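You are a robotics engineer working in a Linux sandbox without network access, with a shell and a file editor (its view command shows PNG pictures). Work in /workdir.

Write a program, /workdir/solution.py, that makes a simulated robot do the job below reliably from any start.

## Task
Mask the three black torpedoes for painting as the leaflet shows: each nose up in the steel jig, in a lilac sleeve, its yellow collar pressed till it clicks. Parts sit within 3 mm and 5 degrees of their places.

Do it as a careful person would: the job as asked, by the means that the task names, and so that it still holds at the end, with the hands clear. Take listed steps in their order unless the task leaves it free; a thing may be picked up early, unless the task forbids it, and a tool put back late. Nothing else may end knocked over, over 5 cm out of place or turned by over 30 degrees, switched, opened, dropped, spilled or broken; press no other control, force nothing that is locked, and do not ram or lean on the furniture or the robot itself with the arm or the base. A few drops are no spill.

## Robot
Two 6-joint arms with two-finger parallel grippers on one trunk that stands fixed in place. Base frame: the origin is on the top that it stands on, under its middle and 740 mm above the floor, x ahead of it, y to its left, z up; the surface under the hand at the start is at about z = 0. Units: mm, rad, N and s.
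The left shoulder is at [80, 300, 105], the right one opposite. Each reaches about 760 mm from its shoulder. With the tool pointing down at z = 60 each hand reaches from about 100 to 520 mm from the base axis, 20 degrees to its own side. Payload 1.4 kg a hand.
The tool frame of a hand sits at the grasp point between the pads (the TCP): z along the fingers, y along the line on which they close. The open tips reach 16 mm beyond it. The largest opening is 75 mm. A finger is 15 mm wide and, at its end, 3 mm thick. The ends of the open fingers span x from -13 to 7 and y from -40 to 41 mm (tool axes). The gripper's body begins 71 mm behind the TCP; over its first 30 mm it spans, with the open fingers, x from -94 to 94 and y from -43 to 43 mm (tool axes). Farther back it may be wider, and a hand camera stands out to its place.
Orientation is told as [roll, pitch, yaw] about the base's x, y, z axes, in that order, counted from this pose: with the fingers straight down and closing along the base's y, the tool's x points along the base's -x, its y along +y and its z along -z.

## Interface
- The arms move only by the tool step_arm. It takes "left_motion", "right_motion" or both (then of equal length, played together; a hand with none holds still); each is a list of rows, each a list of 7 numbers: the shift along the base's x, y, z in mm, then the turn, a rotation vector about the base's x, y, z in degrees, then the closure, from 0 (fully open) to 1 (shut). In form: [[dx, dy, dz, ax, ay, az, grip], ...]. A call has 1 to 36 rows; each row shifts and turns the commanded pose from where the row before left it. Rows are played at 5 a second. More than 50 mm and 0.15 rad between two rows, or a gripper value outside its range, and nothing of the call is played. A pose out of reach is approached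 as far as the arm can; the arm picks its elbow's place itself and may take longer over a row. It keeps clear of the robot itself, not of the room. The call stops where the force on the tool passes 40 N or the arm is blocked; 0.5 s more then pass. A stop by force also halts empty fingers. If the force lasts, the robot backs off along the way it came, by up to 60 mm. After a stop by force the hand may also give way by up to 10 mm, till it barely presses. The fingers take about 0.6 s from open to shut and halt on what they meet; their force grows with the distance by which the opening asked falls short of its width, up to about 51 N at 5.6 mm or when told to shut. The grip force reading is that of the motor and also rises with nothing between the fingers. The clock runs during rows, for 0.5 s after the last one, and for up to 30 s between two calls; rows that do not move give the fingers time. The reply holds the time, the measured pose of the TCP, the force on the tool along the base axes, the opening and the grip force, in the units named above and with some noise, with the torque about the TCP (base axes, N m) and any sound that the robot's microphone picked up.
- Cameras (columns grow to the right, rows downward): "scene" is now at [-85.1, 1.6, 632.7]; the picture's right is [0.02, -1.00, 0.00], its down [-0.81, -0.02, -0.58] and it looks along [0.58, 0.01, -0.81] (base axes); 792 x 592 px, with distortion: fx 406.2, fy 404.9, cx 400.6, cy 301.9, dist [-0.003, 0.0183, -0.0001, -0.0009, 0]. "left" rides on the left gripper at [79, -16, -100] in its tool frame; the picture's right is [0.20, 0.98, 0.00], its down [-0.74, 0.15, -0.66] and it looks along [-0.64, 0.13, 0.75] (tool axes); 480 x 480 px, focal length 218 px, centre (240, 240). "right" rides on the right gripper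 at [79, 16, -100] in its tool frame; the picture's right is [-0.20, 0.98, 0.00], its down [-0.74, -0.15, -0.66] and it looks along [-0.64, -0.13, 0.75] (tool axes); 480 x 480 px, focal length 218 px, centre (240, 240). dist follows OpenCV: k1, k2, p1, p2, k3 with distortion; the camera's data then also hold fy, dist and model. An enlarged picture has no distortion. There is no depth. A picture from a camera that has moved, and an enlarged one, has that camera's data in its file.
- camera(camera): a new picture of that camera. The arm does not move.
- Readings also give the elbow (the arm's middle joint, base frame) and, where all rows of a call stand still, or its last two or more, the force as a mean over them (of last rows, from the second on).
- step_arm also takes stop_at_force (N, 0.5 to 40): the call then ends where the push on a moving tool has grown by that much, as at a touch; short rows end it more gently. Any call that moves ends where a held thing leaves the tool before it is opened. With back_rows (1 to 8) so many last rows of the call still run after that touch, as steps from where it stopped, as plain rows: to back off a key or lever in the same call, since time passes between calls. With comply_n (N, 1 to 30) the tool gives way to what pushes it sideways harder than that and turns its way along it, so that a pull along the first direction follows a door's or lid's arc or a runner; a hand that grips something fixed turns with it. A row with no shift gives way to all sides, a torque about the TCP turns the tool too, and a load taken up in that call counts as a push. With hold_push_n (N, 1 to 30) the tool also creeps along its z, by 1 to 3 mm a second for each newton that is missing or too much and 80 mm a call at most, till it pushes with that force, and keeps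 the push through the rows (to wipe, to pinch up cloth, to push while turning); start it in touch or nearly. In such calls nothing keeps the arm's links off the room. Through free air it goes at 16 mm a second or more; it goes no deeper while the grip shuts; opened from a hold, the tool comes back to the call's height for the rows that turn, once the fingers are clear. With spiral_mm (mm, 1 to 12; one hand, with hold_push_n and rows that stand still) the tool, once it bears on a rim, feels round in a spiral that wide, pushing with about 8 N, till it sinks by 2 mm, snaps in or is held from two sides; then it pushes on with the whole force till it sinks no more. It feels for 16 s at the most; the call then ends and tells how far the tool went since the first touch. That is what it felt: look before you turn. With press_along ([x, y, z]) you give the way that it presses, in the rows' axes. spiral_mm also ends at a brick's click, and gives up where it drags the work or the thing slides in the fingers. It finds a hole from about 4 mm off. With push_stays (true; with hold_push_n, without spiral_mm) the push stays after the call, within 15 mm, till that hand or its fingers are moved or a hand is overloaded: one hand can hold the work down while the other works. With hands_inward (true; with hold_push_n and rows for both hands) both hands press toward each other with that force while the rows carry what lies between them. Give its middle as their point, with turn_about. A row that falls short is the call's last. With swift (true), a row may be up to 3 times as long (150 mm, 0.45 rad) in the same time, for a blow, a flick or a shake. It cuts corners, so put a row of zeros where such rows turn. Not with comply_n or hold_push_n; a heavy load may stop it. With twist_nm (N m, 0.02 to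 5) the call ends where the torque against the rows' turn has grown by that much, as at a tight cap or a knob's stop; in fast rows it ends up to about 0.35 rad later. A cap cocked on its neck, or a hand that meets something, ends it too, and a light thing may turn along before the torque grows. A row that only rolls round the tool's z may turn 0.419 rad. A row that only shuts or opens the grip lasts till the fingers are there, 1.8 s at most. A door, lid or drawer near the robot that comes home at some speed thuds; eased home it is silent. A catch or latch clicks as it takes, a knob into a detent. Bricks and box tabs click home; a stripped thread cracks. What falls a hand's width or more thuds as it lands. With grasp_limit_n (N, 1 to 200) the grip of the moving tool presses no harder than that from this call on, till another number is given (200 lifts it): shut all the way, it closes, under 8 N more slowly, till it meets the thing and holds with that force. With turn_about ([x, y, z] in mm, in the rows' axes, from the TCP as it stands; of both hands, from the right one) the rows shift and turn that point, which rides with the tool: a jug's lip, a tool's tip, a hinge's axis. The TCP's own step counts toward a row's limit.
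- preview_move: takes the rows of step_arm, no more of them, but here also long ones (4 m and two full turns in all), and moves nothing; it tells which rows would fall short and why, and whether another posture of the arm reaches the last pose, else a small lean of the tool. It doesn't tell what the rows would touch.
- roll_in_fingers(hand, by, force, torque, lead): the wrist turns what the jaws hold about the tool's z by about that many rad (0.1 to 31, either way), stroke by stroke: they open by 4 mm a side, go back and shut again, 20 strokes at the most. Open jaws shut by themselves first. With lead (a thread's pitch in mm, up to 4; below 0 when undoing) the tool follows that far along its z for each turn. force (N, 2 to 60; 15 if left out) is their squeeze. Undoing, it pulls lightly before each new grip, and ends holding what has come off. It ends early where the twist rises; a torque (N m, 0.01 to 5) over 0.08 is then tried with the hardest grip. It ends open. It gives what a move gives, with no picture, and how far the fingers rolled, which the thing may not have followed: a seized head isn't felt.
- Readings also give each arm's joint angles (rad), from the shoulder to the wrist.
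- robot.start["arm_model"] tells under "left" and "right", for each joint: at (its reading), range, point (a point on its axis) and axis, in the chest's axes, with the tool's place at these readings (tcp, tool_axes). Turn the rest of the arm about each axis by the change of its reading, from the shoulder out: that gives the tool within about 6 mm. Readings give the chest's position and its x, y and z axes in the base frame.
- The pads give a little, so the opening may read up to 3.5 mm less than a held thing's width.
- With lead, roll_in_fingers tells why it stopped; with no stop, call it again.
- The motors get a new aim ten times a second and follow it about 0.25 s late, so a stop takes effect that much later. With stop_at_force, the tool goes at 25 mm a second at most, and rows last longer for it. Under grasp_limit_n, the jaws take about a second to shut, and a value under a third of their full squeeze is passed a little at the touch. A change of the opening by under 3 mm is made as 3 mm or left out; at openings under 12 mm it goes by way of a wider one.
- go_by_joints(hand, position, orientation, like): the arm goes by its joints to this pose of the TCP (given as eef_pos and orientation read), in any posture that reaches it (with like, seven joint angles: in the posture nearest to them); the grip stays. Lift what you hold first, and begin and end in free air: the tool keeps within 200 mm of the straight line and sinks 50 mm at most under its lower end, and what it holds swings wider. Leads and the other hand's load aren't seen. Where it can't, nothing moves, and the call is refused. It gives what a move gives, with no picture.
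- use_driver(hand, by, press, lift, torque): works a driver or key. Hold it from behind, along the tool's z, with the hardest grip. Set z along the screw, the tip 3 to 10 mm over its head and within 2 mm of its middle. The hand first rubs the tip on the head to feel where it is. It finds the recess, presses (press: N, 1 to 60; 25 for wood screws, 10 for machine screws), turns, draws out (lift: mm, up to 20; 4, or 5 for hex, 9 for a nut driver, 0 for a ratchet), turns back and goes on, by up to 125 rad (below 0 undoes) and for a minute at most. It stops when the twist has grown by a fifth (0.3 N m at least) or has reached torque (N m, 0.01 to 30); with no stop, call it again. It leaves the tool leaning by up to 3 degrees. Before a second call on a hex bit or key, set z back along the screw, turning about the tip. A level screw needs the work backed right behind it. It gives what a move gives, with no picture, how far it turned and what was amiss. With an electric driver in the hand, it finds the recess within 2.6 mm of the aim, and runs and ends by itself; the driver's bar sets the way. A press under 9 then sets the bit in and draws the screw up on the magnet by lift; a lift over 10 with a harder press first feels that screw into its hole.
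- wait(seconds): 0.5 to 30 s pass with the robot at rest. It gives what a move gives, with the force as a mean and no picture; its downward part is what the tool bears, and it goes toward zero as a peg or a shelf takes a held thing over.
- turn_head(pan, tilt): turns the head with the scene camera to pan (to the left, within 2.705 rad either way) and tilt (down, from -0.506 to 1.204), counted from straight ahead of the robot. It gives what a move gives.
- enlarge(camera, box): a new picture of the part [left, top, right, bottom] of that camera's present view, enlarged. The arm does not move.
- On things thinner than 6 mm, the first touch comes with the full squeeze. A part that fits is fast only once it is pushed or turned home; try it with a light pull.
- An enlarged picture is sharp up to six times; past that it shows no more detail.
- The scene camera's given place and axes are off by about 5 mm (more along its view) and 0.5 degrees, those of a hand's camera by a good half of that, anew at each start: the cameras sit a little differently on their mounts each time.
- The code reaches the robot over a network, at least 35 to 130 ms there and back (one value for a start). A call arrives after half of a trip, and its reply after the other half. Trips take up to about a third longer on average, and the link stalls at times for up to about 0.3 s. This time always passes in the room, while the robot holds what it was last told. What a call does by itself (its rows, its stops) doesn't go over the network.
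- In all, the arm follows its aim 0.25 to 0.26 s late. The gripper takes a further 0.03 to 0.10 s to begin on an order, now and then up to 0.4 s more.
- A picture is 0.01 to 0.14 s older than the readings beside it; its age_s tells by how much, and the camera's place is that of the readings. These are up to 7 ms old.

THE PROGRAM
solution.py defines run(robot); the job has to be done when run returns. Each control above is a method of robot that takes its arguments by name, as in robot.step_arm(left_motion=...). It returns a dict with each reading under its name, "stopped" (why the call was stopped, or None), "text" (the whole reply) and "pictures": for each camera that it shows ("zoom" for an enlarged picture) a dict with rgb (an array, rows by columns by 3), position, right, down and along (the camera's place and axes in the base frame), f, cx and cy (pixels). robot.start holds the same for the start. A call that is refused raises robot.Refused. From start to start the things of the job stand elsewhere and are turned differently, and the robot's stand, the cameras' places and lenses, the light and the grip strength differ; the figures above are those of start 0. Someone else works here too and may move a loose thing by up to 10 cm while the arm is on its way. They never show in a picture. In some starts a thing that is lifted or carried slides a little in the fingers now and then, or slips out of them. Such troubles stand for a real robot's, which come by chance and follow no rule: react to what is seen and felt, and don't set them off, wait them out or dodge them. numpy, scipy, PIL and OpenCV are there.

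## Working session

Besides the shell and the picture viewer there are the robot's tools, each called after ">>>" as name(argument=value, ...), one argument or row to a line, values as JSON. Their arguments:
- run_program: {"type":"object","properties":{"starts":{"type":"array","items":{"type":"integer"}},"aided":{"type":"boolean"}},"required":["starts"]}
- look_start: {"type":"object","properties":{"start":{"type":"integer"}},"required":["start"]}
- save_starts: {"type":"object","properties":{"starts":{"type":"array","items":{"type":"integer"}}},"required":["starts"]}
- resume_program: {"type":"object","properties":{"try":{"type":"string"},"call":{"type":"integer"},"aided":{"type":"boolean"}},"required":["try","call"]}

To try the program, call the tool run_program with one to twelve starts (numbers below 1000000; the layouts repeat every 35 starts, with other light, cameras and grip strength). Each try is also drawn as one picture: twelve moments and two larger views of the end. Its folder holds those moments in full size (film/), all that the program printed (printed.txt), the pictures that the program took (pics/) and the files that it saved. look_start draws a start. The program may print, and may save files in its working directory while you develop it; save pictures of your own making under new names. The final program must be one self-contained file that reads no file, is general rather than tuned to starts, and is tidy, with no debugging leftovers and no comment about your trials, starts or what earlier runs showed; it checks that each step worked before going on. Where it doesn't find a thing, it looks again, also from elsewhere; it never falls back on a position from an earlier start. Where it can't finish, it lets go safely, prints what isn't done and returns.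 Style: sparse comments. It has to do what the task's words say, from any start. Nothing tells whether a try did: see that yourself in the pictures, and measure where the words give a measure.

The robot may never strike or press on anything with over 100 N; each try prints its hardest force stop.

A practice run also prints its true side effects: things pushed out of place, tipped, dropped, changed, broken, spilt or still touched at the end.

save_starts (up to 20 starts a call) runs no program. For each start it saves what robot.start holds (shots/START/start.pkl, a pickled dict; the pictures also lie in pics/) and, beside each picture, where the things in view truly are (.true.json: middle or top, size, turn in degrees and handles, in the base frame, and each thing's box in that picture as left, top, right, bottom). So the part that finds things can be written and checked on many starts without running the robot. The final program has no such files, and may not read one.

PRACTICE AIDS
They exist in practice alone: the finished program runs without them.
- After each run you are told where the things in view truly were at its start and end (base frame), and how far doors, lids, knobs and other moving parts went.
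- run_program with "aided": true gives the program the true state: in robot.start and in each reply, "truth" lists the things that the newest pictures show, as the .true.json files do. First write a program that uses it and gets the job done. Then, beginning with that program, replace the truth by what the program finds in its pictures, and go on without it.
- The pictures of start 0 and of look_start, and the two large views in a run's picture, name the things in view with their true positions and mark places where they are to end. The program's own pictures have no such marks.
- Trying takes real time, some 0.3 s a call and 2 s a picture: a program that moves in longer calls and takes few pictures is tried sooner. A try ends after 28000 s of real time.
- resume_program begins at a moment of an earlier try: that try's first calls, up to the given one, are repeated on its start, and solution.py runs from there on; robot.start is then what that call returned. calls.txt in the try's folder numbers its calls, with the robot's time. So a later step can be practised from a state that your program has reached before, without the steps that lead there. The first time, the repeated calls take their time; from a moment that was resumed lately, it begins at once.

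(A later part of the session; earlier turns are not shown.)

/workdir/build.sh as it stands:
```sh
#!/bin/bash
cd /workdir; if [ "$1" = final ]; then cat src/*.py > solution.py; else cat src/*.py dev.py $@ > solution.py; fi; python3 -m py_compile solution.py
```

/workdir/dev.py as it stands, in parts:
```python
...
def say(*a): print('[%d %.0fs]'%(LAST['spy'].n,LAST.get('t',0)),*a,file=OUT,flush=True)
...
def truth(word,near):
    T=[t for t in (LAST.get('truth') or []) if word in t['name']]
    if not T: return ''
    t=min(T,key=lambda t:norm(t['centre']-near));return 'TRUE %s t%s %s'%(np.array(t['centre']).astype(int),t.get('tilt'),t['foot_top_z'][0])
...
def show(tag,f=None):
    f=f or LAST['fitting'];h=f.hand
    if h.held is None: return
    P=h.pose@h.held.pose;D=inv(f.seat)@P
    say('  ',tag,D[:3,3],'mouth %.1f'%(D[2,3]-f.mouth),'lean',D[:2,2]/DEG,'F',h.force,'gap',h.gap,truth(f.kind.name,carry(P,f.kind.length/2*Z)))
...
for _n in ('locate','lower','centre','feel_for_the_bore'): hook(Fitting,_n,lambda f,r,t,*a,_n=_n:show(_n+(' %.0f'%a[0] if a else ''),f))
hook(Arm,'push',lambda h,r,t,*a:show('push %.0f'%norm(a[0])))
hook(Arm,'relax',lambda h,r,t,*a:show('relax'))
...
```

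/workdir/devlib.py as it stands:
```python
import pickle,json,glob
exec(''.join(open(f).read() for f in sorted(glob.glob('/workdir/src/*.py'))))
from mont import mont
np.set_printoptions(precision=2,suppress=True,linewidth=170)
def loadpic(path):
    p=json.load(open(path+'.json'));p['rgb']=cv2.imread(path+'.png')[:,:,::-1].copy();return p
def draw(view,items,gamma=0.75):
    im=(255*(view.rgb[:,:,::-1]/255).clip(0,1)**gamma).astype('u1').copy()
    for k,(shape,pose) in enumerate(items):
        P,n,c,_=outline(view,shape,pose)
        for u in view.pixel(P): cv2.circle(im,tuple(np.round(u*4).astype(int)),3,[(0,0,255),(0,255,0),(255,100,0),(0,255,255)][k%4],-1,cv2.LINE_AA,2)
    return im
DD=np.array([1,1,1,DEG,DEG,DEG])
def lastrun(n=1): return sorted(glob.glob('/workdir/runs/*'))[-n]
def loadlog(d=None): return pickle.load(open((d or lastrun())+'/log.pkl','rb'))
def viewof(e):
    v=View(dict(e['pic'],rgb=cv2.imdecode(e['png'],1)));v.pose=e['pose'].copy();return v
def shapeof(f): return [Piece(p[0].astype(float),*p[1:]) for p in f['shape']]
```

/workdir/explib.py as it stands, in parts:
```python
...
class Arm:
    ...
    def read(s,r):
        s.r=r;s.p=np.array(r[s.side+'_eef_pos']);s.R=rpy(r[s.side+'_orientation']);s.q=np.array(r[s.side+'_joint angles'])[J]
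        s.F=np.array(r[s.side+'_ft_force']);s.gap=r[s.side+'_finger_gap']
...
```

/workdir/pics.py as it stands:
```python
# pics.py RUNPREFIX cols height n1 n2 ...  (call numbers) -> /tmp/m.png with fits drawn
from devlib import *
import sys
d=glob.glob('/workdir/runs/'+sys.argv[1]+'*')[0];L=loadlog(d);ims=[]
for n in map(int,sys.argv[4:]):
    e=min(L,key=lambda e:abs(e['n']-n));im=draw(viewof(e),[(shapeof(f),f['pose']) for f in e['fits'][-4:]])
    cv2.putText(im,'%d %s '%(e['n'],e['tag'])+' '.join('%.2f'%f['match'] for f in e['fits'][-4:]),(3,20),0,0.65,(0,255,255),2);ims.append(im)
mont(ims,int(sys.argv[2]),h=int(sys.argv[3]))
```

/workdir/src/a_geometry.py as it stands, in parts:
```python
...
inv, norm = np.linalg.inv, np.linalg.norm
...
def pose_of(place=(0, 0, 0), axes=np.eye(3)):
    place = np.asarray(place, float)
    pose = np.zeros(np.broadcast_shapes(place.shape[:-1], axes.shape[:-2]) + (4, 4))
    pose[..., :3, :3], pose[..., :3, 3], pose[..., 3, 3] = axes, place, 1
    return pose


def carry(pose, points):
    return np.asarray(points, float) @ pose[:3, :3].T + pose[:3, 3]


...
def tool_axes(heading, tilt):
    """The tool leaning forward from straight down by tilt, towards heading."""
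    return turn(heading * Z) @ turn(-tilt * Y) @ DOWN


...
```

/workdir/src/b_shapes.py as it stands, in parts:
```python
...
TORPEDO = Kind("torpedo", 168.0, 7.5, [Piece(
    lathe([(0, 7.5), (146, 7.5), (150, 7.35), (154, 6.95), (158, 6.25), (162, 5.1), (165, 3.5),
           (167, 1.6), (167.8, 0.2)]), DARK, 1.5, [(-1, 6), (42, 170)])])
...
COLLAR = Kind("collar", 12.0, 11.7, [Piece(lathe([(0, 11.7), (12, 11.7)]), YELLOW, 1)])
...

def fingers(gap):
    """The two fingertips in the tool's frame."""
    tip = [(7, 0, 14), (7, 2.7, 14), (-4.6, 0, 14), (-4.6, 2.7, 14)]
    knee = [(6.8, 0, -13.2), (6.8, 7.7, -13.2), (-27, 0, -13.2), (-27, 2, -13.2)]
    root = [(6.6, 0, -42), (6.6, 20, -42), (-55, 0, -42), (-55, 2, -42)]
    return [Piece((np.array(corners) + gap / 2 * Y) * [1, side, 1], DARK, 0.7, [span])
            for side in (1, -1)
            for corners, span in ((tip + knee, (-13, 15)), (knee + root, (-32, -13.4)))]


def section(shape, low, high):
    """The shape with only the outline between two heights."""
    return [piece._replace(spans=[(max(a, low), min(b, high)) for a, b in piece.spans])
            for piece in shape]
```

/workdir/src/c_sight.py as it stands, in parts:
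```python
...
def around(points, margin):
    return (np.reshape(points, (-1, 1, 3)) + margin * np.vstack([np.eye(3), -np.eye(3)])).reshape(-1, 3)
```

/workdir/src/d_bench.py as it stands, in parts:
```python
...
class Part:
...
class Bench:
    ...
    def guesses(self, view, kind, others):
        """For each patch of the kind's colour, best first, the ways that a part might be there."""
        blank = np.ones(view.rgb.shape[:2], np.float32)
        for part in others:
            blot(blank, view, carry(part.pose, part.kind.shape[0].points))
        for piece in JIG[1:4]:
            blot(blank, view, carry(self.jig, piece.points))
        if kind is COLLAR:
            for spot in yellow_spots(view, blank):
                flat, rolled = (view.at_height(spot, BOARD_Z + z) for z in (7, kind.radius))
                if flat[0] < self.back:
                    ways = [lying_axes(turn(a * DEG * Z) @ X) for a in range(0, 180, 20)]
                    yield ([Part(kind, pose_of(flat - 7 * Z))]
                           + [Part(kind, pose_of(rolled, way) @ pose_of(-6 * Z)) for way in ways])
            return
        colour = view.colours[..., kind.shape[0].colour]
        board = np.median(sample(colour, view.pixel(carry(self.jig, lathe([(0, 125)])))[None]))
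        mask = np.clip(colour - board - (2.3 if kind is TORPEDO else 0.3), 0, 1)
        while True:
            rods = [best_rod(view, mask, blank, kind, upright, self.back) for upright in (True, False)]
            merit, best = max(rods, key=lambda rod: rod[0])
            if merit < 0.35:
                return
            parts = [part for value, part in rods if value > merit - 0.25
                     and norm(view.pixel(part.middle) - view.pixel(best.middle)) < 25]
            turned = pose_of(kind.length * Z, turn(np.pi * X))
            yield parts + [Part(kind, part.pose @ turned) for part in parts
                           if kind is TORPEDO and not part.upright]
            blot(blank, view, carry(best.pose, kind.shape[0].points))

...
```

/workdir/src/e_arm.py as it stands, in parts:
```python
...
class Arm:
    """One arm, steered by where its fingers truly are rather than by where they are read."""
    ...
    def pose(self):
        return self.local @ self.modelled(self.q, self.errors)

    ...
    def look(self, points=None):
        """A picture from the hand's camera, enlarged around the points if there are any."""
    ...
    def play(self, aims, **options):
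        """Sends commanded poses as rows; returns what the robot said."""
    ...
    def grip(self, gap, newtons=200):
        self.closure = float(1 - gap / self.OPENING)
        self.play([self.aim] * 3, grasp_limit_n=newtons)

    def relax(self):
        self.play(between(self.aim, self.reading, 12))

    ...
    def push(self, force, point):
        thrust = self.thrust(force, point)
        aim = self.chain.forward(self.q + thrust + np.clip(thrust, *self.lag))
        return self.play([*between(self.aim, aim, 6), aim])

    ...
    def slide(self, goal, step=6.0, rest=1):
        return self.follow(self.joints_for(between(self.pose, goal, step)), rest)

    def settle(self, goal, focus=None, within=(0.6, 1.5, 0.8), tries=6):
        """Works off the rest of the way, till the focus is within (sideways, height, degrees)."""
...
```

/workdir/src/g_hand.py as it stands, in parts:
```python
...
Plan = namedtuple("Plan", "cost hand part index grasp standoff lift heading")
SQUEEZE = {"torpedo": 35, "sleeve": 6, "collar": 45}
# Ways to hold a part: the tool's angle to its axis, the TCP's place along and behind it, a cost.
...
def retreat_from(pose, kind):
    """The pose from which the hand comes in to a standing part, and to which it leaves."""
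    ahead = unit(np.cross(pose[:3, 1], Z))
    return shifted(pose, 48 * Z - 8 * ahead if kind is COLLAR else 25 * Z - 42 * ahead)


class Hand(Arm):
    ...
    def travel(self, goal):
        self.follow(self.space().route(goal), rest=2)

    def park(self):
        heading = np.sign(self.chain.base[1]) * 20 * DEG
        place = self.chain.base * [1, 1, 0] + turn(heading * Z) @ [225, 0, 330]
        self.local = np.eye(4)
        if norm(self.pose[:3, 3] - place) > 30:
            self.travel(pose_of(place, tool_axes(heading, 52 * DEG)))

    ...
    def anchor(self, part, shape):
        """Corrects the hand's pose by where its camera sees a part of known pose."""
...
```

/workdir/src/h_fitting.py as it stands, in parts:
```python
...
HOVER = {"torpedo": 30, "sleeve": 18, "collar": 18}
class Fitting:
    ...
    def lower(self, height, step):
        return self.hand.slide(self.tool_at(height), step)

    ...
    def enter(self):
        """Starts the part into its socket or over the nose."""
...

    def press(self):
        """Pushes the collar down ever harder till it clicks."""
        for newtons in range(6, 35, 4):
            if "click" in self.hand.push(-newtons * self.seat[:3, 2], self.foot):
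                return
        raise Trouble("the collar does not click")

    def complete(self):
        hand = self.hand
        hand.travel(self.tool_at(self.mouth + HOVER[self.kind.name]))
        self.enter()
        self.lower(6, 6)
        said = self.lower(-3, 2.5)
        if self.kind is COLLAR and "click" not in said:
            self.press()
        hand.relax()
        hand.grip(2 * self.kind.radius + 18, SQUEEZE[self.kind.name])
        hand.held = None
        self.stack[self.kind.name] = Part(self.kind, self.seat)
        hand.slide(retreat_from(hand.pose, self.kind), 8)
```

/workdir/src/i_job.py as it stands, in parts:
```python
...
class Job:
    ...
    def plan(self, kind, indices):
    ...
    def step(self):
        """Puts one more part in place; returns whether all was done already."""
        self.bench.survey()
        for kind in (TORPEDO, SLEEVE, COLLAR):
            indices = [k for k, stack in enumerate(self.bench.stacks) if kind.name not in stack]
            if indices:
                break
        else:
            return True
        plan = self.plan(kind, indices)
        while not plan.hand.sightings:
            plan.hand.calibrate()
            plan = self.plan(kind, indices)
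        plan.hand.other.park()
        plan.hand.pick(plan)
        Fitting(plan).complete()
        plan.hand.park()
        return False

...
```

```bash
cd /workdir; grep -v "fit sight_jig\|CHECK" runs/007_start2/dev.txt | cut -c1-170 | head -190
```

```text
[4 12s]        fit find_fingers 0.77 1.00 [-2.6 -0.6  1.2  0.0  0.0  0.0]
[6 15s]        fit find_fingers 0.78 1.00 [-0.7 -1.5  3.6  0.0  0.0  0.0]
[27 18s] SURVEY 2.8s [ 384.1 -120.3] t[404  69  94] t[369 125  94] t[334 179  94] s[ 433 -310   59] s[ 362 -420   59] s[ 397 -365   59] c[ 199 -222   16] c[ 222 -166   16
[27 18s]    stacks  |  | 
[27 18s] PLAN 0.9s cost 0.1 right torpedo [403.8  69.4  94.1] socket 2 tilt 45 head 62 -> 37
[33 33s] PLAN 0.6s cost 0.1 right torpedo [403.8  69.4  94.1] socket 2 tilt 45 head 62 -> 37
[34 35s]    grip (37.0,) gap 37.0 N 0.2
[36 38s]        fit anchor 0.99 1.00 [ 0.3  1.8 -0.2  0.2  0.1  0.0]
[39 42s]        fit anchor 0.99 1.00 [-0.3 -0.2  0.6  0.0  0.0 -0.0]
[41 45s]    grip (0, 35) gap 14.1 N 30.7
[45 53s]        fit measure_held 1.00 1.00 [-0.2 -0.6 -2.4  0.3 -0.7  0.0]
[46 53s]        fit measure_held 1.00 1.00 [-1.1 -0.7  1.3 -0.6  1.0  0.1]
[46 53s]        held: tcp in part [ -0.7  -0.8 110.8] tilt 44.6
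[46 53s]    locate [-3.1 -1.9 62.9] mouth 24.3 lean [1.0 0.7] F [2.9 2.2 2.4] gap 14.1 TRUE [384 -46 164] t1 80.0
[47 55s]    lower 44 [-4.1 -3.9 39.7] mouth 1.1 lean [1.0 0.6] F [2.5 2.8 2.1] gap 14.1 TRUE [383 -47 141] t1 56.0
[49 55s]        fit measure_held 0.97 1.00 [-0.0  0.0 -0.0  0.0  0.0 -0.0]
[50 55s]        fit measure_held 0.97 1.00 [-0.4 -0.2  0.0 -0.1  0.1  0.0]
[50 55s]        held: tcp in part [ -0.6  -0.7 110.8] tilt 44.7
[50 55s]    locate [-4.1 -2.7 39.3] mouth 0.7 lean [1.0 0.6] F [2.5 2.8 2.1] gap 14.1 TRUE [383 -47 141] t1 56.0
[53 59s]    centre 43 [ 0.3 -0.3 42.0] mouth 3.4 lean [ 0.1 -0.0] F [1.4 1.6 0.4] gap 14.1 TRUE [386 -45 143] t1 59.0
[54 60s]    lower 33 [-1.4  0.6 31.8] mouth -6.8 lean [0.2 0.0] F [2.2 2.6 1.9] gap 14.1 TRUE [386 -46 133] t1 49.0
[54 60s]    feel_for_the_bore [-1.4  0.6 31.8] mouth -6.8 lean [0.2 0.0] F [2.2 2.6 1.9] gap 14.1 TRUE [386 -46 133] t1 49.0
[55 62s]    lower 6 [-0.3 -1.5  4.3] mouth -34.3 lean [0.1 0.1] F [-1.3  0.2  1.5] gap 14.1 TRUE [386 -46 107] t1 22.0
[56 64s]    lower -3 [-1.3  0.4 -2.1] mouth -40.7 lean [0.1 0.1] F [ 0.1 -0.5  3.8] gap 14.1 TRUE [386 -46 100] t1 16.0
[57 64s]    relax [-0.6  0.1 -1.8] mouth -40.4 lean [-0.0 -0.0] F [0.7 1.5 0.6] gap 14.1 TRUE [386 -46 100] t1 16.0
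[58 66s]    grip (33.0, 35) gap 32.9 N 0.1
[68 74s] SURVEY 0.9s [ 384.1 -120.3] t[369 125  94] t[334 179  94] s[ 433 -310   59] s[ 362 -420   59] s[ 397 -365   59] c[ 199 -222   16] c[ 222 -166   16] c[ 254 -358  
[68 74s]    stacks  |  | t 16.0[0.1 0.2]
[68 74s] PLAN 0.7s cost 0.1 right torpedo [369.3 124.5  94.1] socket 1 tilt 45 head 69 -> 29
[69 78s]    grip (37.0,) gap 37.0 N 0.0
[71 84s]        fit anchor 0.99 1.00 [-2.1  2.4 -1.6  0.3  0.3  0.0]
[74 88s]        fit anchor 1.00 1.00 [ 0.3 -0.2  1.7  0.0 -0.1  0.0]
[75 90s]    grip (0, 35) gap 13.7 N 30.9
[79 100s]        fit measure_held 1.00 1.00 [-0.4  0.7 -1.8  0.7 -0.2  0.0]
[80 100s]        fit measure_held 0.96 1.00 [-0.8 -0.3  0.9 -0.2  0.5  0.1]
[80 100s]        held: tcp in part [  0.9   3.1 114.2] tilt 46.0
[80 100s]    locate [-4.6  4.4 63.5] mouth 24.9 lean [ 1.1 -1.2] F [3.0 1.6 2.0] gap 13.7 TRUE [ 383 -108  164] t1 80.0
[81 103s]    lower 44 [-0.2 -3.6 43.3] mouth 4.7 lean [0.2 0.3] F [2.0 1.2 1.1] gap 13.7 TRUE [ 386 -112  144] t0 60.0
[83 103s]        fit measure_held 1.00 1.00 [ 0.1 -0.0 -0.0 -0.0 -0.0  0.0]
[84 103s]        fit measure_held 1.00 1.00 [-0.2 -0.1  0.0 -0.0  0.0 -0.0]
[84 103s]        held: tcp in part [  1.0   3.2 114.2] tilt 46.0
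[84 103s]    locate [-0.8 -2.0 43.1] mouth 4.5 lean [0.1 0.4] F [2.0 1.2 1.1] gap 13.7 TRUE [ 386 -112  144] t0 60.0
[86 106s]    centre 43 [ 0.6 -0.1 42.8] mouth 4.2 lean [ 0.2 -0.0] F [2.6 2.0 0.6] gap 13.7 TRUE [ 387 -111  143] t0 59.0
[87 107s]    lower 33 [-1.1  0.2 31.4] mouth -7.2 lean [ 0.4 -0.1] F [2.9 3.2 2.0] gap 13.7 TRUE [ 386 -111  132] t0 48.0
[87 107s]    feel_for_the_bore [-1.1  0.2 31.4] mouth -7.2 lean [ 0.4 -0.1] F [2.9 3.2 2.0] gap 13.7 TRUE [ 386 -111  132] t0 48.0
[88 109s]    lower 6 [-1.2  0.9  5.6] mouth -33.0 lean [ 0.0 -0.0] F [ 0.3 -0.8  2.1] gap 13.7 TRUE [ 386 -111  107] t1 23.0
[89 111s]    lower -3 [-0.2 -0.9 -1.6] mouth -40.2 lean [0.0 0.1] F [-1.7  0.2  3.2] gap 13.7 TRUE [ 387 -110  100] t1 16.0
[90 112s]    relax [-0.3 -0.3 -1.2] mouth -39.8 lean [ 0.0 -0.0] F [1.1 1.3 1.1] gap 13.7 TRUE [ 387 -110  100] t0 16.0
[91 113s]    grip (33.0, 35) gap 32.6 N 0.0
[101 121s] SURVEY 1.0s [ 384.1 -120.3] t[334 179  94] s[ 433 -310   59] s[ 362 -420   59] s[ 397 -365   59] c[ 199 -222   16] c[ 222 -166   16] c[ 254 -357   16]
[101 121s]    stacks  | t 16.0[-0.2  0.4] | t 16.0[0.1 0.2]
[101 121s] PLAN 0.4s cost 0.0 right torpedo [334.5 179.3  94.1] socket 0 tilt 45 head 60 -> 31
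[102 125s]    grip (37.0,) gap 36.6 N 0.1
[104 131s]        fit anchor 0.99 1.00 [-1.7  3.1  0.4  0.4  0.3  0.0]
[107 135s]        fit anchor 1.00 1.00 [ 1.8 -1.7  0.2  0.0  0.0  0.0]
[112 141s]    grip (0, 35) gap 14.1 N 29.0
[116 153s]        fit measure_held 0.98 1.00 [-0.8 -0.3 -2.1  0.3 -0.3 -0.0]
[117 153s]        fit measure_held 0.98 1.00 [-1.3 -0.6  1.3 -0.3  0.7  0.1]
[117 153s]        held: tcp in part [ -0.0   0.3 111.7] tilt 45.3
[117 153s]    locate [-1.1 -0.2 63.1] mouth 24.5 lean [ 0.8 -0.5] F [3.0 0.2 2.1] gap 14.1 TRUE [ 386 -176  164] t1 80.0
[118 155s]    lower 44 [ 0.3 -2.4 43.3] mouth 4.7 lean [0.4 0.3] F [2.9 0.1 0.9] gap 14.1 TRUE [ 388 -178  144] t0 60.0
[120 155s]        fit measure_held 0.96 1.00 [ 0.1  0.0 -0.0 -0.0 -0.0  0.0]
[121 155s]        fit measure_held 1.00 1.00 [-0.0 -0.0  0.0  0.0 -0.0  0.0]
[121 155s]        held: tcp in part [ -0.0   0.2 111.7] tilt 45.3
[121 155s]    locate [ 1.8 -3.0 43.3] mouth 4.7 lean [0.2 0.2] F [2.9 0.1 0.9] gap 14.1 TRUE [ 388 -178  144] t0 60.0
[124 158s]    centre 43 [ 0.3 -0.4 42.4] mouth 3.8 lean [ 0.5 -0.3] F [1.2 1.2 1.6] gap 14.1 TRUE [ 387 -176  144] t0 60.0
[125 160s]    lower 33 [-0.7 -0.5 32.4] mouth -6.2 lean [ 0.1 -0.1] F [3.3 1.1 1.5] gap 14.1 TRUE [ 386 -176  133] t1 49.0
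[125 160s]    feel_for_the_bore [-0.7 -0.5 32.4] mouth -6.2 lean [ 0.1 -0.1] F [3.3 1.1 1.5] gap 14.1 TRUE [ 386 -176  133] t1 49.0
[126 162s]    lower 6 [-1.3 -0.7  3.4] mouth -35.2 lean [0.7 0.2] F [-0.1  0.3  2.0] gap 14.1 TRUE [ 387 -175  105] t0 21.0
[127 163s]    lower -3 [-0.7 -0.2 -1.0] mouth -39.6 lean [-0.2 -0.0] F [2.4 0.3 3.2] gap 14.1 TRUE [ 386 -175  100] t1 16.0
[128 164s]    relax [-0.1 -1.4 -0.9] mouth -39.5 lean [-0.2 -0.0] F [1.5 0.4 0.3] gap 14.1 TRUE [ 386 -175  100] t1 16.0
[129 166s]    grip (33.0, 35) gap 32.9 N 0.1
[139 173s] SURVEY 1.0s [ 384.1 -120.3] s[ 433 -310   59] s[ 362 -420   59] s[ 397 -365   59] c[ 199 -222   16] c[ 222 -166   16] c[ 254 -358   16]
[139 173s]    stacks t 16.0[0.2 0.2] | t 16.0[-0.1  0.3] | t 16.0[0.1 0.2]
[139 173s] PLAN 0.7s cost 4.3 right sleeve [ 362.5 -420.1   58.6] socket 2 tilt 45 head -22 -> 13
[140 177s]    grip (41.0,) gap 41.1 N 0.0
[142 182s]        fit anchor 0.99 1.00 [ 3.1 -0.6 -0.8  0.0 -0.3  0.0]
[145 185s]        fit anchor 0.96 1.00 [-0.0  0.1  0.2  0.0  0.1 -0.0]
[148 190s]    grip (0, 6) gap 17.8 N 9.1
[152 202s]        fit anchor 1.00 0.93 [-2.5  2.6 -0.8  0.4  0.0  0.0]
[153 202s]        fit measure_held 1.00 1.00 [-0.6 -0.6 -0.2 -0.4  0.6 -0.0]
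[154 202s]        fit measure_held 0.99 1.00 [-0.8 -0.1  0.6 -0.0  0.3 -0.1]
[154 202s]        held: tcp in part [-0.4  0.3 77.7] tilt 45.8
[154 202s]    locate [  3.4  -2.5 148.2] mouth 18.8 lean [0.9 0.5] F [-2.2 -3.0 -4.5] gap 17.8 TRUE [391 -47 253] t1 204.0
[155 204s]    lower 134 [ -0.8  -1.3 129.3] mouth -0.1 lean [0.6 0.3] F [3.5 3.8 3.7] gap 17.8 TRUE [387 -46 233] t1 185.0
[156 204s]        fit anchor 0.80 1.00 [ 0.6  0.2  0.8  0.0 -0.1  0.0]
[157 204s]        fit measure_held 1.00 1.00 [ 0.2  0.0 -0.2  0.0 -0.0 -0.0]
[158 204s]        fit measure_held 0.99 1.00 [ 0.2  0.0 -0.1  0.0 -0.1 -0.0]
[158 204s]        held: tcp in part [-0.6  0.4 78.0] tilt 45.7
[158 204s]    locate [ -0.1  -0.8 128.4] mouth -1.0 lean [0.4 0.2] F [3.5 3.8 3.7] gap 17.8 TRUE [387 -46 234] t1 185.0
[160 206s]    centre 133 [  0.0  -0.7 132.9] mouth 3.5 lean [ 0.3 -0.1] F [-0.4  0.2 -2.9] gap 17.8 TRUE [387 -45 239] t0 190.0
[161 209s]    lower 113 [  0.2   0.5 109.3] mouth -20.1 lean [0.5 0.1] F [3.7 3.2 3.0] gap 17.8 TRUE [388 -44 215] t1 166.0
[162 213s]    lower 6 [-1.8 -0.5  2.3] mouth -127.1 lean [0.6 0.2] F [-0.3  0.3  0.5] gap 18.1 TRUE [388 -45 108] t0 59.0
[163 215s]    lower -3 [ 1.4  0.9 -1.1] mouth -130.5 lean [-0.3 -0.3] F [1.8 1.0 2.9] gap 18.1 TRUE [389 -44 105] t1 56.0
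[164 216s]    relax [ 2.3 -0.1 -1.1] mouth -130.5 lean [-0.2 -0.3] F [-0.8  0.4  0.3] gap 18.1 TRUE [389 -44 105] t1 56.0
[165 217s]    grip (37.0, 6) gap 37.0 N 0.0
[175 226s] SURVEY 0.9s [ 384.0 -120.3] s[ 433 -310   59] s[ 397 -365   59] c[ 222 -166   16] c[ 199 -222   16] c[ 254 -358   16]
[175 226s]    stacks t 16.0[0.2 0.2] | t 16.0[0.0 0.3] | s 55.4 t 16.0[-0.2  0.1]
[175 226s] PLAN 0.6s cost 3.1 right sleeve [ 397.3 -364.9   58.6] socket 1 tilt 45 head -11 -> 17
[176 230s]    grip (41.0,) gap 41.1 N 0.0
[178 234s]        fit anchor 0.99 1.00 [ 3.4  0.6 -1.7  0.2 -0.2  0.0]
[181 238s]        fit anchor 0.96 1.00 [-0.6 -1.3  0.4  0.1  0.1  0.0]
[185 244s]    grip (0, 6) gap 18.1 N 4.9
[188 254s]        fit anchor 1.00 0.95 [-1.9  2.1 -1.5  0.0 -0.0  0.0]
[189 254s]        fit measure_held 0.87 1.00 [-4.9 -2.1  1.6 -1.3  2.9 -0.0]
[190 254s]        fit measure_held 0.73 1.00 [ 0.3  0.1 -0.2  0.1 -0.4  0.0]
[190 254s]        held: tcp in part [ 1.7 -0.3 76.0] tilt 47.8
[190 254s]    locate [  0.6  -5.0 146.8] mouth 17.4 lean [2.8 1.5] F [ 0.6 -0.8  1.8] gap 18.1 TRUE [ 390 -114  251] t3 202.0
[191 256s]    lower 134 [  0.8  -1.8 132.8] mouth 3.4 lean [ 0.2 -0.0] F [4.1 1.6 2.7] gap 18.1 TRUE [ 388 -112  236] t0 187.0
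[192 256s]        fit anchor 0.89 1.00 [ 0.6  0.4  0.6 -0.0 -0.1  0.0]
[193 256s]        fit measure_held 1.00 1.00 [ 0.0 -0.0 -0.1  0.0 -0.0 -0.0]
[194 256s]        fit measure_held 0.75 1.00 [ 0.3  0.0 -0.2 -0.0 -0.0  0.0]
[194 256s]        held: tcp in part [ 1.4 -0.2 76.2] tilt 47.8
[194 256s]    locate [  1.6  -1.3 131.9] mouth 2.5 lean [ 0.1 -0.1] F [4.1 1.6 2.7] gap 18.1 TRUE [ 389 -111  237] t0 188.0
[196 259s]    centre 133 [ -0.2  -1.3 132.6] mouth 3.2 lean [ 0.2 -0.3] F [0.3 0.3 2.8] gap 18.1 TRUE [ 387 -110  238] t0 189.0
[197 261s]    lower 113 [  0.3  -1.3 111.0] mouth -18.4 lean [ 0.2 -0.1] F [4.3 1.1 3.7] gap 18.1 TRUE [ 388 -111  215] t0 167.0
[198 266s]    lower 6 [-0.3 -0.7  3.9] mouth -125.5 lean [0.4 0.1] F [ 0.4 -1.3  2.9] gap 18.1 TRUE [ 389 -110  109] t1 60.0
[199 267s]    lower -3 [ 2.5  0.6 -0.2] mouth -129.6 lean [-0.3 -0.3] F [-0.3 -0.6  3.0] gap 18.1 TRUE [ 390 -109  105] t2 56.0
[200 268s]    relax [ 3.7 -0.8  0.1] mouth -129.3 lean [-0.4 -0.3] F [0.4 1.2 0.3] gap 18.1 TRUE [ 390 -109  105] t2 56.0
[201 269s]    grip (37.0, 6) gap 37.0 N 0.0
[211 278s] SURVEY 1.0s [ 384.0 -120.3] s[ 433 -310   59] c[ 199 -222   16] c[ 222 -166   16] c[ 254 -358   16]
[211 278s]    stacks t 16.0[0.2 0.2] | s 55.3 t 16.0[-0.2  0.2] | s 55.4 t 16.0[-0.2  0.1]
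[211 278s] PLAN 0.4s cost 0.0 right sleeve [ 432.6 -310.2   58.6] socket 0 tilt 45 head -2 -> 31
[212 281s]    grip (41.0,) gap 41.1 N 0.1
[214 286s]        fit anchor 0.99 1.00 [ 2.4  2.0 -2.3  0.3 -0.2  0.0]
[217 289s]        fit anchor 0.98 1.00 [-0.1 -2.2  0.8  0.0  0.1 -0.0]
[222 296s]    grip (0, 6) gap 18.5 N 7.3
[225 305s]        fit anchor 1.00 0.99 [-0.6  2.1 -0.7 -0.0 -0.1 -0.0]
[226 305s]        fit measure_held 0.97 1.00 [-1.4 -1.0  0.4 -0.8  1.5  0.0]
[227 305s]        fit measure_held 1.00 1.00 [-1.0 -0.4  0.8  0.0 -0.1 -0.0]
[227 305s]        held: tcp in part [ 1.1  0.1 76.3] tilt 46.7
[227 305s]    locate [  1.2  -4.0 145.3] mouth 15.9 lean [1.8 0.9] F [-0.5 -0.5  1.6] gap 18.5 TRUE [ 390 -179  250] t2 201.0
[228 307s]    lower 134 [  1.5  -1.7 135.5] mouth 6.1 lean [-0.2  0.1] F [3.1 0.1 2.9] gap 18.5 TRUE [ 389 -176  239] t0 190.0
[229 307s]        fit anchor 0.99 1.00 [-0.1  0.1  0.3 -0.0 -0.1  0.0]
[230 307s]        fit measure_held 0.97 1.00 [ 0.2  0.1 -0.2 -0.0 -0.0  0.0]
[231 307s]        fit measure_held 1.00 1.00 [ 0.1  0.0 -0.0  0.0 -0.0  0.0]
[231 307s]        held: tcp in part [ 0.9  0.1 76.6] tilt 46.6
[231 307s]    locate [  3.0  -0.9 134.4] mouth 5.0 lean [-0.3  0.0] F [3.1 0.1 2.9] gap 18.5 TRUE [ 390 -176  239] t0 190.0
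[234 310s]    centre 133 [ -0.8   0.5 133.4] mouth 4.0 lean [ 0.2 -0.5] F [0.2 1.4 1.7] gap 18.5 TRUE [ 386 -173  238] t0 189.0
[235 313s]    lower 113 [  0.9  -1.1 115.2] mouth -14.2 lean [-0.2 -0.0] F [3.1 0.4 3.3] gap 18.5 TRUE [ 388 -176  219] t0 170.0
[236 318s]    lower 6 [-0.6 -1.8  5.6] mouth -123.8 lean [-0.1 -0.0] F [-0.3 -0.2  1.5] gap 18.9 TRUE [ 388 -176  110] t0 62.0
[237 319s]    lower -3 [ 3.0  0.3 -0.2] mouth -129.6 lean [-0.7 -0.3] F [-1.9 -1.4  4.6] gap 18.9 TRUE [ 390 -175  105] t3 56.0
[238 320s]    relax [ 3.9 -0.5  0.7] mouth -128.7 lean [-0.8 -0.4] F [0.6 0.5 1.8] gap 18.9 TRUE [ 390 -175  105] t3 56.0
[239 322s]    grip (37.0, 6) gap 36.6 N 0.0
[249 329s] SURVEY 1.0s [ 384.0 -120.3] c[ 199 -222   16] c[ 222 -166   16] c[ 254 -358   16]
[249 329s]    stacks s 55.8 t 16.0[0.3 0.3] | s 55.3 t 16.0[-0.3  0.2] | s 55.5 t 16.0[-0.2  0.1]
[249 329s] PLAN 0.7s cost 0.2 right collar [ 253.7 -357.5   16.0] socket 2 tilt 24 head -47 -> 49
[250 333s]    grip (45.4,) gap 45.9 N 0.0
[252 337s]        fit anchor 1.00 1.00 [ 3.6 -0.4 -0.3  0.2  0.4  0.1]
[255 340s]        fit anchor 1.00 1.00 [-0.5 -0.9  0.4 -0.1 -0.2 -0.0]
[261 349s]    grip (0, 45) gap 11.5 N 39.9
[261 349s] TROUBLE the collar is not between the fingers
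[261 349s] Traceback (most recent call last):
  File "solution.py", line 1317, in run
    else: _run(spy)
          ~~~~^^^^^
  File "solution.py", line 1221, in run
    job.work()
    ~~~~~~~~^^
  File "solution.py", line 1214, in work
    if self.step():
       ~~~~~~~~~^^
  File "solution.py", line 1282, in new
    t=time.process_time();r=old(s,*a,**k)
                            ~~~^^^^^^^^^^
  File "solution.py", line 1207, in step
    plan.hand.pick(plan)
    ~~~~~~~~~~~~~~^^^^^^
  File "solution.py", line 1058, in pick
    raise Trouble(f"the {part.kind.name} is not between the fingers")
<run_path>.Trouble: the collar is not between the fingers

[261 349s] END real 417s cpu 25s
```

```bash
cd /workdir && grep -v "fit \|held:" runs/007_start3/dev.txt | grep "lower 33\|feel\|lower -3\|grip (0\|END\|CHECK\|!!" | cut -c1-170; tail -1 runs/007_start2/dev.txt
```

```text
[13 17s] CHECKPOINT step
[43 46s]    grip (0, 35) gap 13.9 N 31.3
[44 51s] CHECKPOINT fit
[56 62s]    lower 33 [-0.2 -0.3 27.7] mouth -10.9 lean [0.4 0.5] F [4.5 3.8 1.8] gap 13.9 TRUE [387   5 130] t0 46.0
[56 62s]    feel_for_the_bore [-0.2 -0.3 27.7] mouth -10.9 lean [0.4 0.5] F [4.5 3.8 1.8] gap 13.9 TRUE [387   5 130] t0 46.0
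[58 66s]    lower -3 [ 0.3  0.1 -2.7] mouth -41.3 lean [-0.0 -0.2] F [0.7 1.7 1.9] gap 13.9 TRUE [387   4 100] t0 16.0
[62 76s] CHECKPOINT step
[85 104s]    grip (0, 35) gap 13.9 N 31.5
[86 108s] CHECKPOINT fit
[99 124s]    lower 33 [ 0.3  2.3 21.8] mouth -16.8 lean [ 0.5 -0.9] F [ 3.2 -5.3  1.5] gap 13.9 TRUE [ 387 -126  121] t1 37.0
[99 124s]    feel_for_the_bore [ 0.3  2.3 21.8] mouth -16.8 lean [ 0.5 -0.9] F [ 3.2 -5.3  1.5] gap 13.9 TRUE [ 387 -126  121] t1 37.0
[101 127s]    lower -3 [-0.1  2.2  0.2] mouth -38.4 lean [ 0.1 -0.2] F [ 1.3 -3.6  3.4] gap 13.9 TRUE [ 386 -125  100] t1 16.0
[105 138s] CHECKPOINT step
[121 155s]    grip (0, 35) gap 13.9 N 32.1
[122 158s] CHECKPOINT fit
[134 172s]    lower 33 [-0.0  0.5 32.2] mouth -6.4 lean [ 0.0 -0.3] F [2.1 2.7 1.7] gap 13.9 TRUE [386 -61 134] t1 50.0
[134 172s]    feel_for_the_bore [-0.0  0.5 32.2] mouth -6.4 lean [ 0.0 -0.3] F [2.1 2.7 1.7] gap 13.9 TRUE [386 -61 134] t1 50.0
[136 175s]    lower -3 [ 0.2  0.8 -2.4] mouth -41.0 lean [0.1 0.1] F [-1.5  0.3  5.8] gap 13.9 TRUE [386 -60 100] t0 16.0
[140 186s] CHECKPOINT step
[157 202s]    grip (0, 6) gap 18.2 N 7.4
[158 204s] CHECKPOINT fit
[173 227s]    lower -3 [ 0.4  1.3 -1.0] mouth -130.4 lean [-0.2 -0.0] F [0.0 0.5 2.8] gap 18.2 TRUE [388   4 105] t0 56.0
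[177 238s] CHECKPOINT step
[193 254s]    grip (0, 6) gap 18.5 N 7.4
[194 256s] CHECKPOINT fit
[207 276s]    lower -3 [ 1.8  1.2 -1.2] mouth -130.6 lean [-0.3 -0.2] F [-0.8  0.3  3.4] gap 18.8 TRUE [387 -60 105] t0 56.0
[211 287s] CHECKPOINT step
[226 302s]    grip (0, 6) gap 18.2 N 7.9
[227 304s] CHECKPOINT fit
[238 320s]    lower -3 [ 2.4  1.9 -0.2] mouth -129.6 lean [-0.4 -0.2] F [-0.6  0.9  3.2] gap 18.5 TRUE [ 389 -125  105] t1 56.0
[242 330s] CHECKPOINT step
[259 348s]    grip (0, 45) gap 10.6 N 59.9
[259 348s] END real 413s cpu 27s
[261 349s] END real 417s cpu 25s
```

```bash
cd /workdir; ls runs/007_start2/film runs/007_start2/pics | head -30; python3 pics.py 007_start2 3 480 252 255 248
```

```text
runs/007_start2/film:
00_0s.png
01_16s.png
02_33s.png
03_59s.png
04_84s.png
05_107s.png
06_131s.png
07_162s.png
08_201s.png
09_254s.png
10_305s.png
11_349s.png

runs/007_start2/pics:
000_left.json
000_left.png
000_right.json
000_right.png
000_scene.json
000_scene.png
005_zoom.json
005_zoom.png
008_zoom.json
008_zoom.png
010_scene.json
010_scene.png
011_zoom.json
011_zoom.png
012_zoom.json
```

View /tmp/m.png

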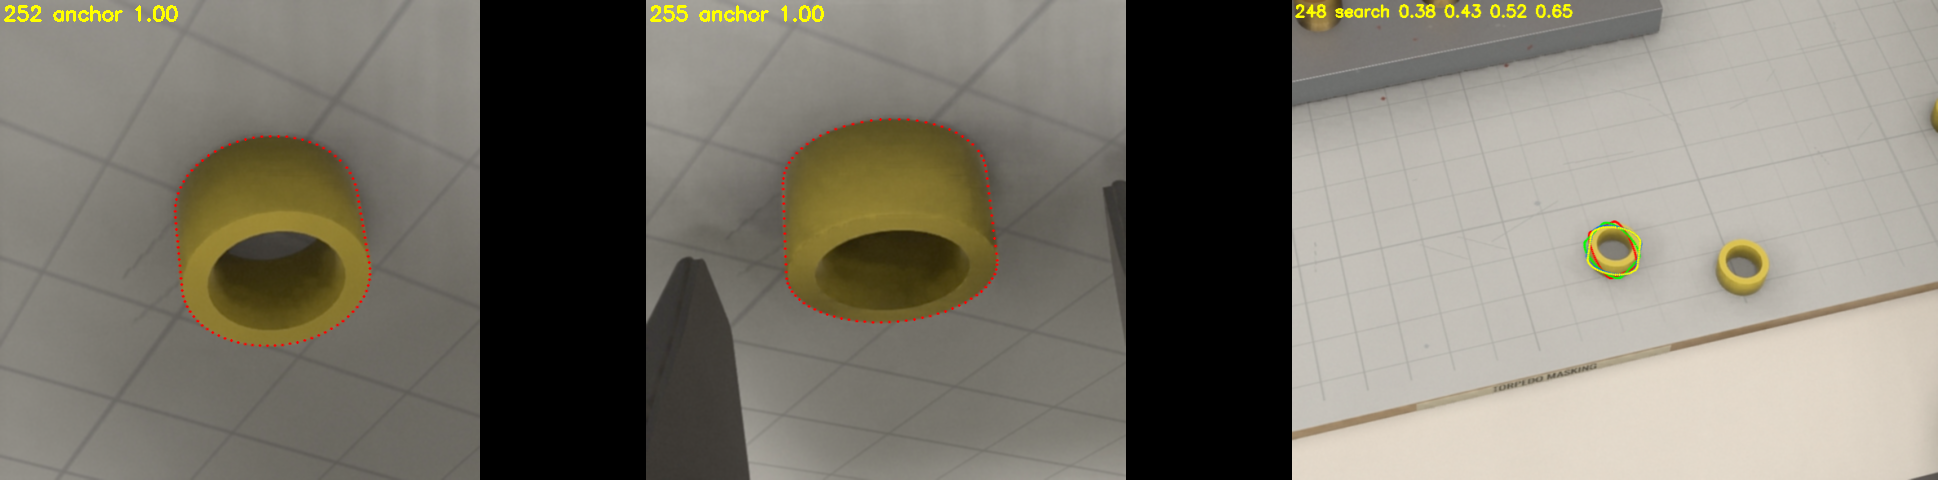

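View /workdir/runs/007_start2/film.png

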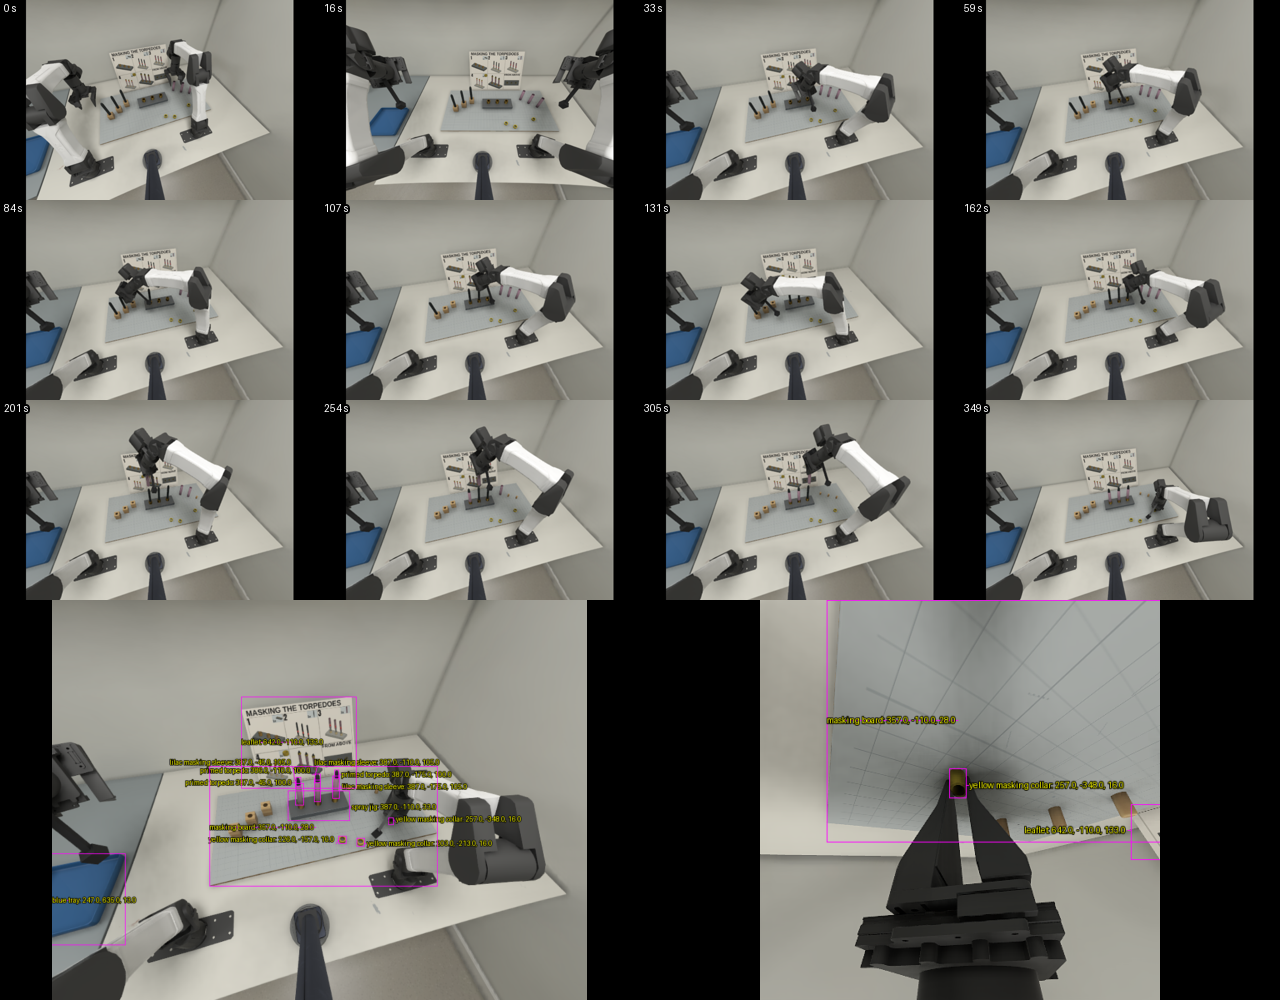

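```bash
cd /workdir && grep CHECK runs/007_start2/dev.txt | tail -2; python3 - <<'EOF'
import pickle,numpy as np
np.set_printoptions(precision=3,suppress=True,linewidth=150)
for run in ('007_start2','007_start3'):
  for side in('left','right'):
    M=[m for m in pickle.load(open(f'runs/{run}/moves.pkl','rb')) if m['side']==side]
    if len(M)<10: continue
    dq=np.array([m['qa']-m['q'] for m in M]);tau=np.array([-(m['F']@m['J'][:3]/1000+m['T']@m['J'][3:]) for m in M])
    print(run,side,len(M))
    for j in range(6):
        p=np.polyfit(dq[:,j],tau[:,j],1);print(j,p,'res',np.std(tau[:,j]-np.polyval(p,dq[:,j])).round(3),'dq pct',np.percentile(dq[:,j],[3,15,50,85,97]))
EOF
python3 - <<'EOF'
def sub(path,a,b):
    s=open(path).read();assert a in s,(path,a);open(path,'w').write(s.replace(a,b))
p='/workdir/src/h_fitting.py'
s=open(p).read()
i=s.index('    def press(self):')
s=s[:i]+'''    def complete(self):
        hand = self.hand
        hand.travel(self.tool_at(self.mouth + HOVER[self.kind.name]))
        self.enter()
        self.lower(8, 6)
        self.lower(-1, 2.5)
        hand.relax()
        hand.grip(2 * self.kind.radius + 18)
        hand.held = None
        self.stack[self.kind.name] = Part(self.kind, self.seat)
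        hand.slide(retreat_from(hand.pose, self.kind), 8)


def press_collar(hand, index, axes):
    """Pushes on the collar's top, a fingertip on each side of the nose, ever harder till it clicks."""
    seat, _ = hand.bench.seat(COLLAR, index)
    top, axis = carry(seat, COLLAR.length * Z), seat[:3, 2]

    def tool_at(height):
        return pose_of(top + height * axis - axes @ FINGERTIP, axes)

    hand.grip(17)
    hand.slide(tool_at(24), 5)
    hand.anchor(hand.bench.stacks[index]["torpedo"], section(TORPEDO.shape, 153, 200))
    hand.settle(tool_at(20), top, (0.8, 3, 1), 3)
    hand.slide(tool_at(-1), 3)
    DBG(hand, top)
    for newtons in range(6, 35, 4):
        if "click" in hand.push(-newtons * axis, top):
            break
    DBG(hand, top)
    hand.relax()
    hand.grip(30)
    hand.slide(tool_at(45), 6)

'''
open(p,'w').write(s)
sub('/workdir/src/b_shapes.py','''

def fingers(gap):''','''FINGERTIP = np.array([6.0, 0.0, 15.5])


def fingers(gap):''')
sub('/workdir/src/g_hand.py','"collar": 45}','"collar": 3}')
sub('/workdir/src/i_job.py','''        plan.hand.park()
        return False''','''        if kind is COLLAR:
            press_collar(plan.hand, plan.index, tool_axes(plan.heading, np.arccos(-plan.grasp[2, 2])))
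        plan.hand.park()
        return False''')
sub('/workdir/dev.py',"show('push %.0f'%norm(a[0])))","say('   push %.0f'%norm(a[0]),carry(h.pose,FINGERTIP)-a[1],'F',h.force,'gap',h.gap,truth('collar',a[1])))")
EOF
cat >> dev.py <<'EOF'
def DBG(h,top):
    say('   tip',carry(h.pose,FINGERTIP)-top,'F',h.force,'gap',h.gap,truth('collar',top));h.look(around(top,30));h.bench.look(around(top,40))
EOF
```

```text
[223 298s] CHECKPOINT fit
[241 329s] CHECKPOINT step
007_start2 right 134
0 [19.364 -0.117] res 0.271 dq pct [-0.007 -0.002  0.004  0.01   0.013]
1 [1.147 0.021] res 0.564 dq pct [-0.026 -0.018 -0.003  0.016  0.022]
2 [67.607  0.044] res 0.572 dq pct [-0.026 -0.013  0.001  0.015  0.021]
3 [-11.563  -0.002] res 0.671 dq pct [-0.029 -0.023 -0.     0.016  0.02 ]
4 [-2.746 -0.036] res 0.139 dq pct [-0.017 -0.012 -0.002  0.009  0.014]
5 [ 4.01  -0.022] res 0.055 dq pct [-0.016 -0.011  0.001  0.013  0.016]
007_start3 left 25
0 [25.292  0.08 ] res 0.247 dq pct [-0.007 -0.006 -0.001  0.005  0.009]
1 [-13.289  -0.037] res 0.565 dq pct [-0.025 -0.02  -0.004  0.01   0.016]
2 [78.476 -0.255] res 0.628 dq pct [-0.025  0.001  0.008  0.015  0.02 ]
3 [-3.315  0.044] res 0.806 dq pct [-0.032 -0.024 -0.017  0.012  0.018]
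4 [-4.735  0.064] res 0.13 dq pct [-0.012 -0.008  0.004  0.014  0.017]
5 [ 5.023 -0.004] res 0.041 dq pct [-0.015 -0.008  0.004  0.012  0.014]
007_start3 right 107
0 [26.688 -0.044] res 0.259 dq pct [-0.009 -0.006 -0.002  0.002  0.005]
1 [-1.868  0.034] res 0.629 dq pct [-0.024 -0.018  0.001  0.012  0.018]
2 [70.676 -0.072] res 0.611 dq pct [-0.021 -0.014  0.002  0.017  0.023]
3 [-10.679  -0.047] res 0.776 dq pct [-0.024 -0.021 -0.005  0.014  0.018]
4 [-0.643 -0.041] res 0.128 dq pct [-0.011 -0.007  0.     0.011  0.014]
5 [ 5.487 -0.02 ] res 0.054 dq pct [-0.013 -0.01  -0.     0.008  0.012]
```

```bash
cd /workdir && cat > x1.py <<'EOF'
RESUME='/workdir/runs/007_start2/state/241.pkl'
_g=Arm.grip;ONCE=[]
def grip(s,gap,newtons=200):
    if gap==0 and not ONCE:
        ONCE.append(1)
        for n in (1,2,3,4,6,9):
            _g(s,0,n);s.play([s.aim]*3);say('    later',s.gap);s.look(around(s.pose[:3,3],30));_g(s,32)
    _g(s,gap,newtons)
Arm.grip=grip
EOF
./build.sh x1.py
```

```text
(no output)
```

>>> resume_program(
  try="007_start2",
  call=241,
  aided=true,
)

```text
start 2: the program crashed; ended at 378 s after 44 calls; force stops 0; side effects: mask collar0 is still touched; picture: runs/008_start2/film.png
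truly, at the start (base frame, mm): primed torpedo middle [407.0, 80.0, 94.0], turned -90.0 degrees; lilac masking sleeve middle [437.0, -300.0, 59.0], turned -90.0 degrees; primed torpedo middle [372.0, 135.0, 94.0], turned -90.0 degrees; lilac masking sleeve middle [402.0, -355.0, 59.0], turned -90.0 degrees; primed torpedo middle [337.0, 190.0, 94.0], turned -90.0 degrees; lilac masking sleeve middle [367.0, -410.0, 59.0], turned -90.0 degrees; yellow masking collar middle [258.0, -348.0, 16.0], turned -93.0 degrees; yellow masking collar middle [226.0, -157.0, 16.0], turned -74.0 degrees; yellow masking collar middle [203.0, -213.0, 16.0], turned 36.0 degrees; spray jig middle [387.0, -110.0, 33.0], turned -90.0 degrees; masking board middle [357.0, -110.0, 28.0], turned -90.0 degrees; leaflet middle [642.0, -110.0, 133.0], turned -90.0 degrees; blue tray middle [247.0, 635.0, 13.0], turned -90.0 degrees
truly, at the end (base frame, mm): primed torpedo middle [387.0, -45.0, 100.0], turned -117.0 degrees; lilac masking sleeve middle [387.0, -175.0, 105.0], turned -59.0 degrees; primed torpedo middle [386.0, -110.0, 100.0], turned -132.0 degrees; lilac masking sleeve middle [387.0, -110.0, 105.0], turned -54.0 degrees; primed torpedo middle [387.0, -175.0, 100.0], turned -118.0 degrees; lilac masking sleeve middle [387.0, -45.0, 105.0], turned -59.0 degrees; yellow masking collar middle [257.0, -348.0, 16.0], turned -81.0 degrees; yellow masking collar middle [226.0, -157.0, 16.0], turned -74.0 degrees; yellow masking collar middle [203.0, -213.0, 16.0], turned 37.0 degrees; masking board middle [357.0, -110.0, 28.0], turned -90.0 degrees; spray jig middle [387.0, -110.0, 33.0], turned -90.0 degrees; blue tray middle [247.0, 635.0, 13.0], turned -90.0 degrees; leaflet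 middle [642.0, -110.0, 133.0], turned -90.0 degrees
Traceback (most recent call last):
  File "solution.py", line 1333, in run
    resumed(tag,job,*o)
    ~~~~~~~^^^^^^^^^^^^
  File "solution.py", line 1340, in resumed
    job.work()
    ~~~~~~~~^^
  File "solution.py", line 1231, in work
    if self.step():
       ~~~~~~~~~^^
  File "solution.py", line 1299, in new
    t=time.process_time();r=old(s,*a,**k)
                            ~~~^^^^^^^^^^
  File "solution.py", line 1222, in step
    plan.hand.pick(plan)
    ~~~~~~~~~~~~~~^^^^^^
  File "solution.py", line 1059, in pick
    raise Trouble(f"the {part.kind.name} is not between the fingers")
<run_path>.Trouble: the collar is not between the fingers
```

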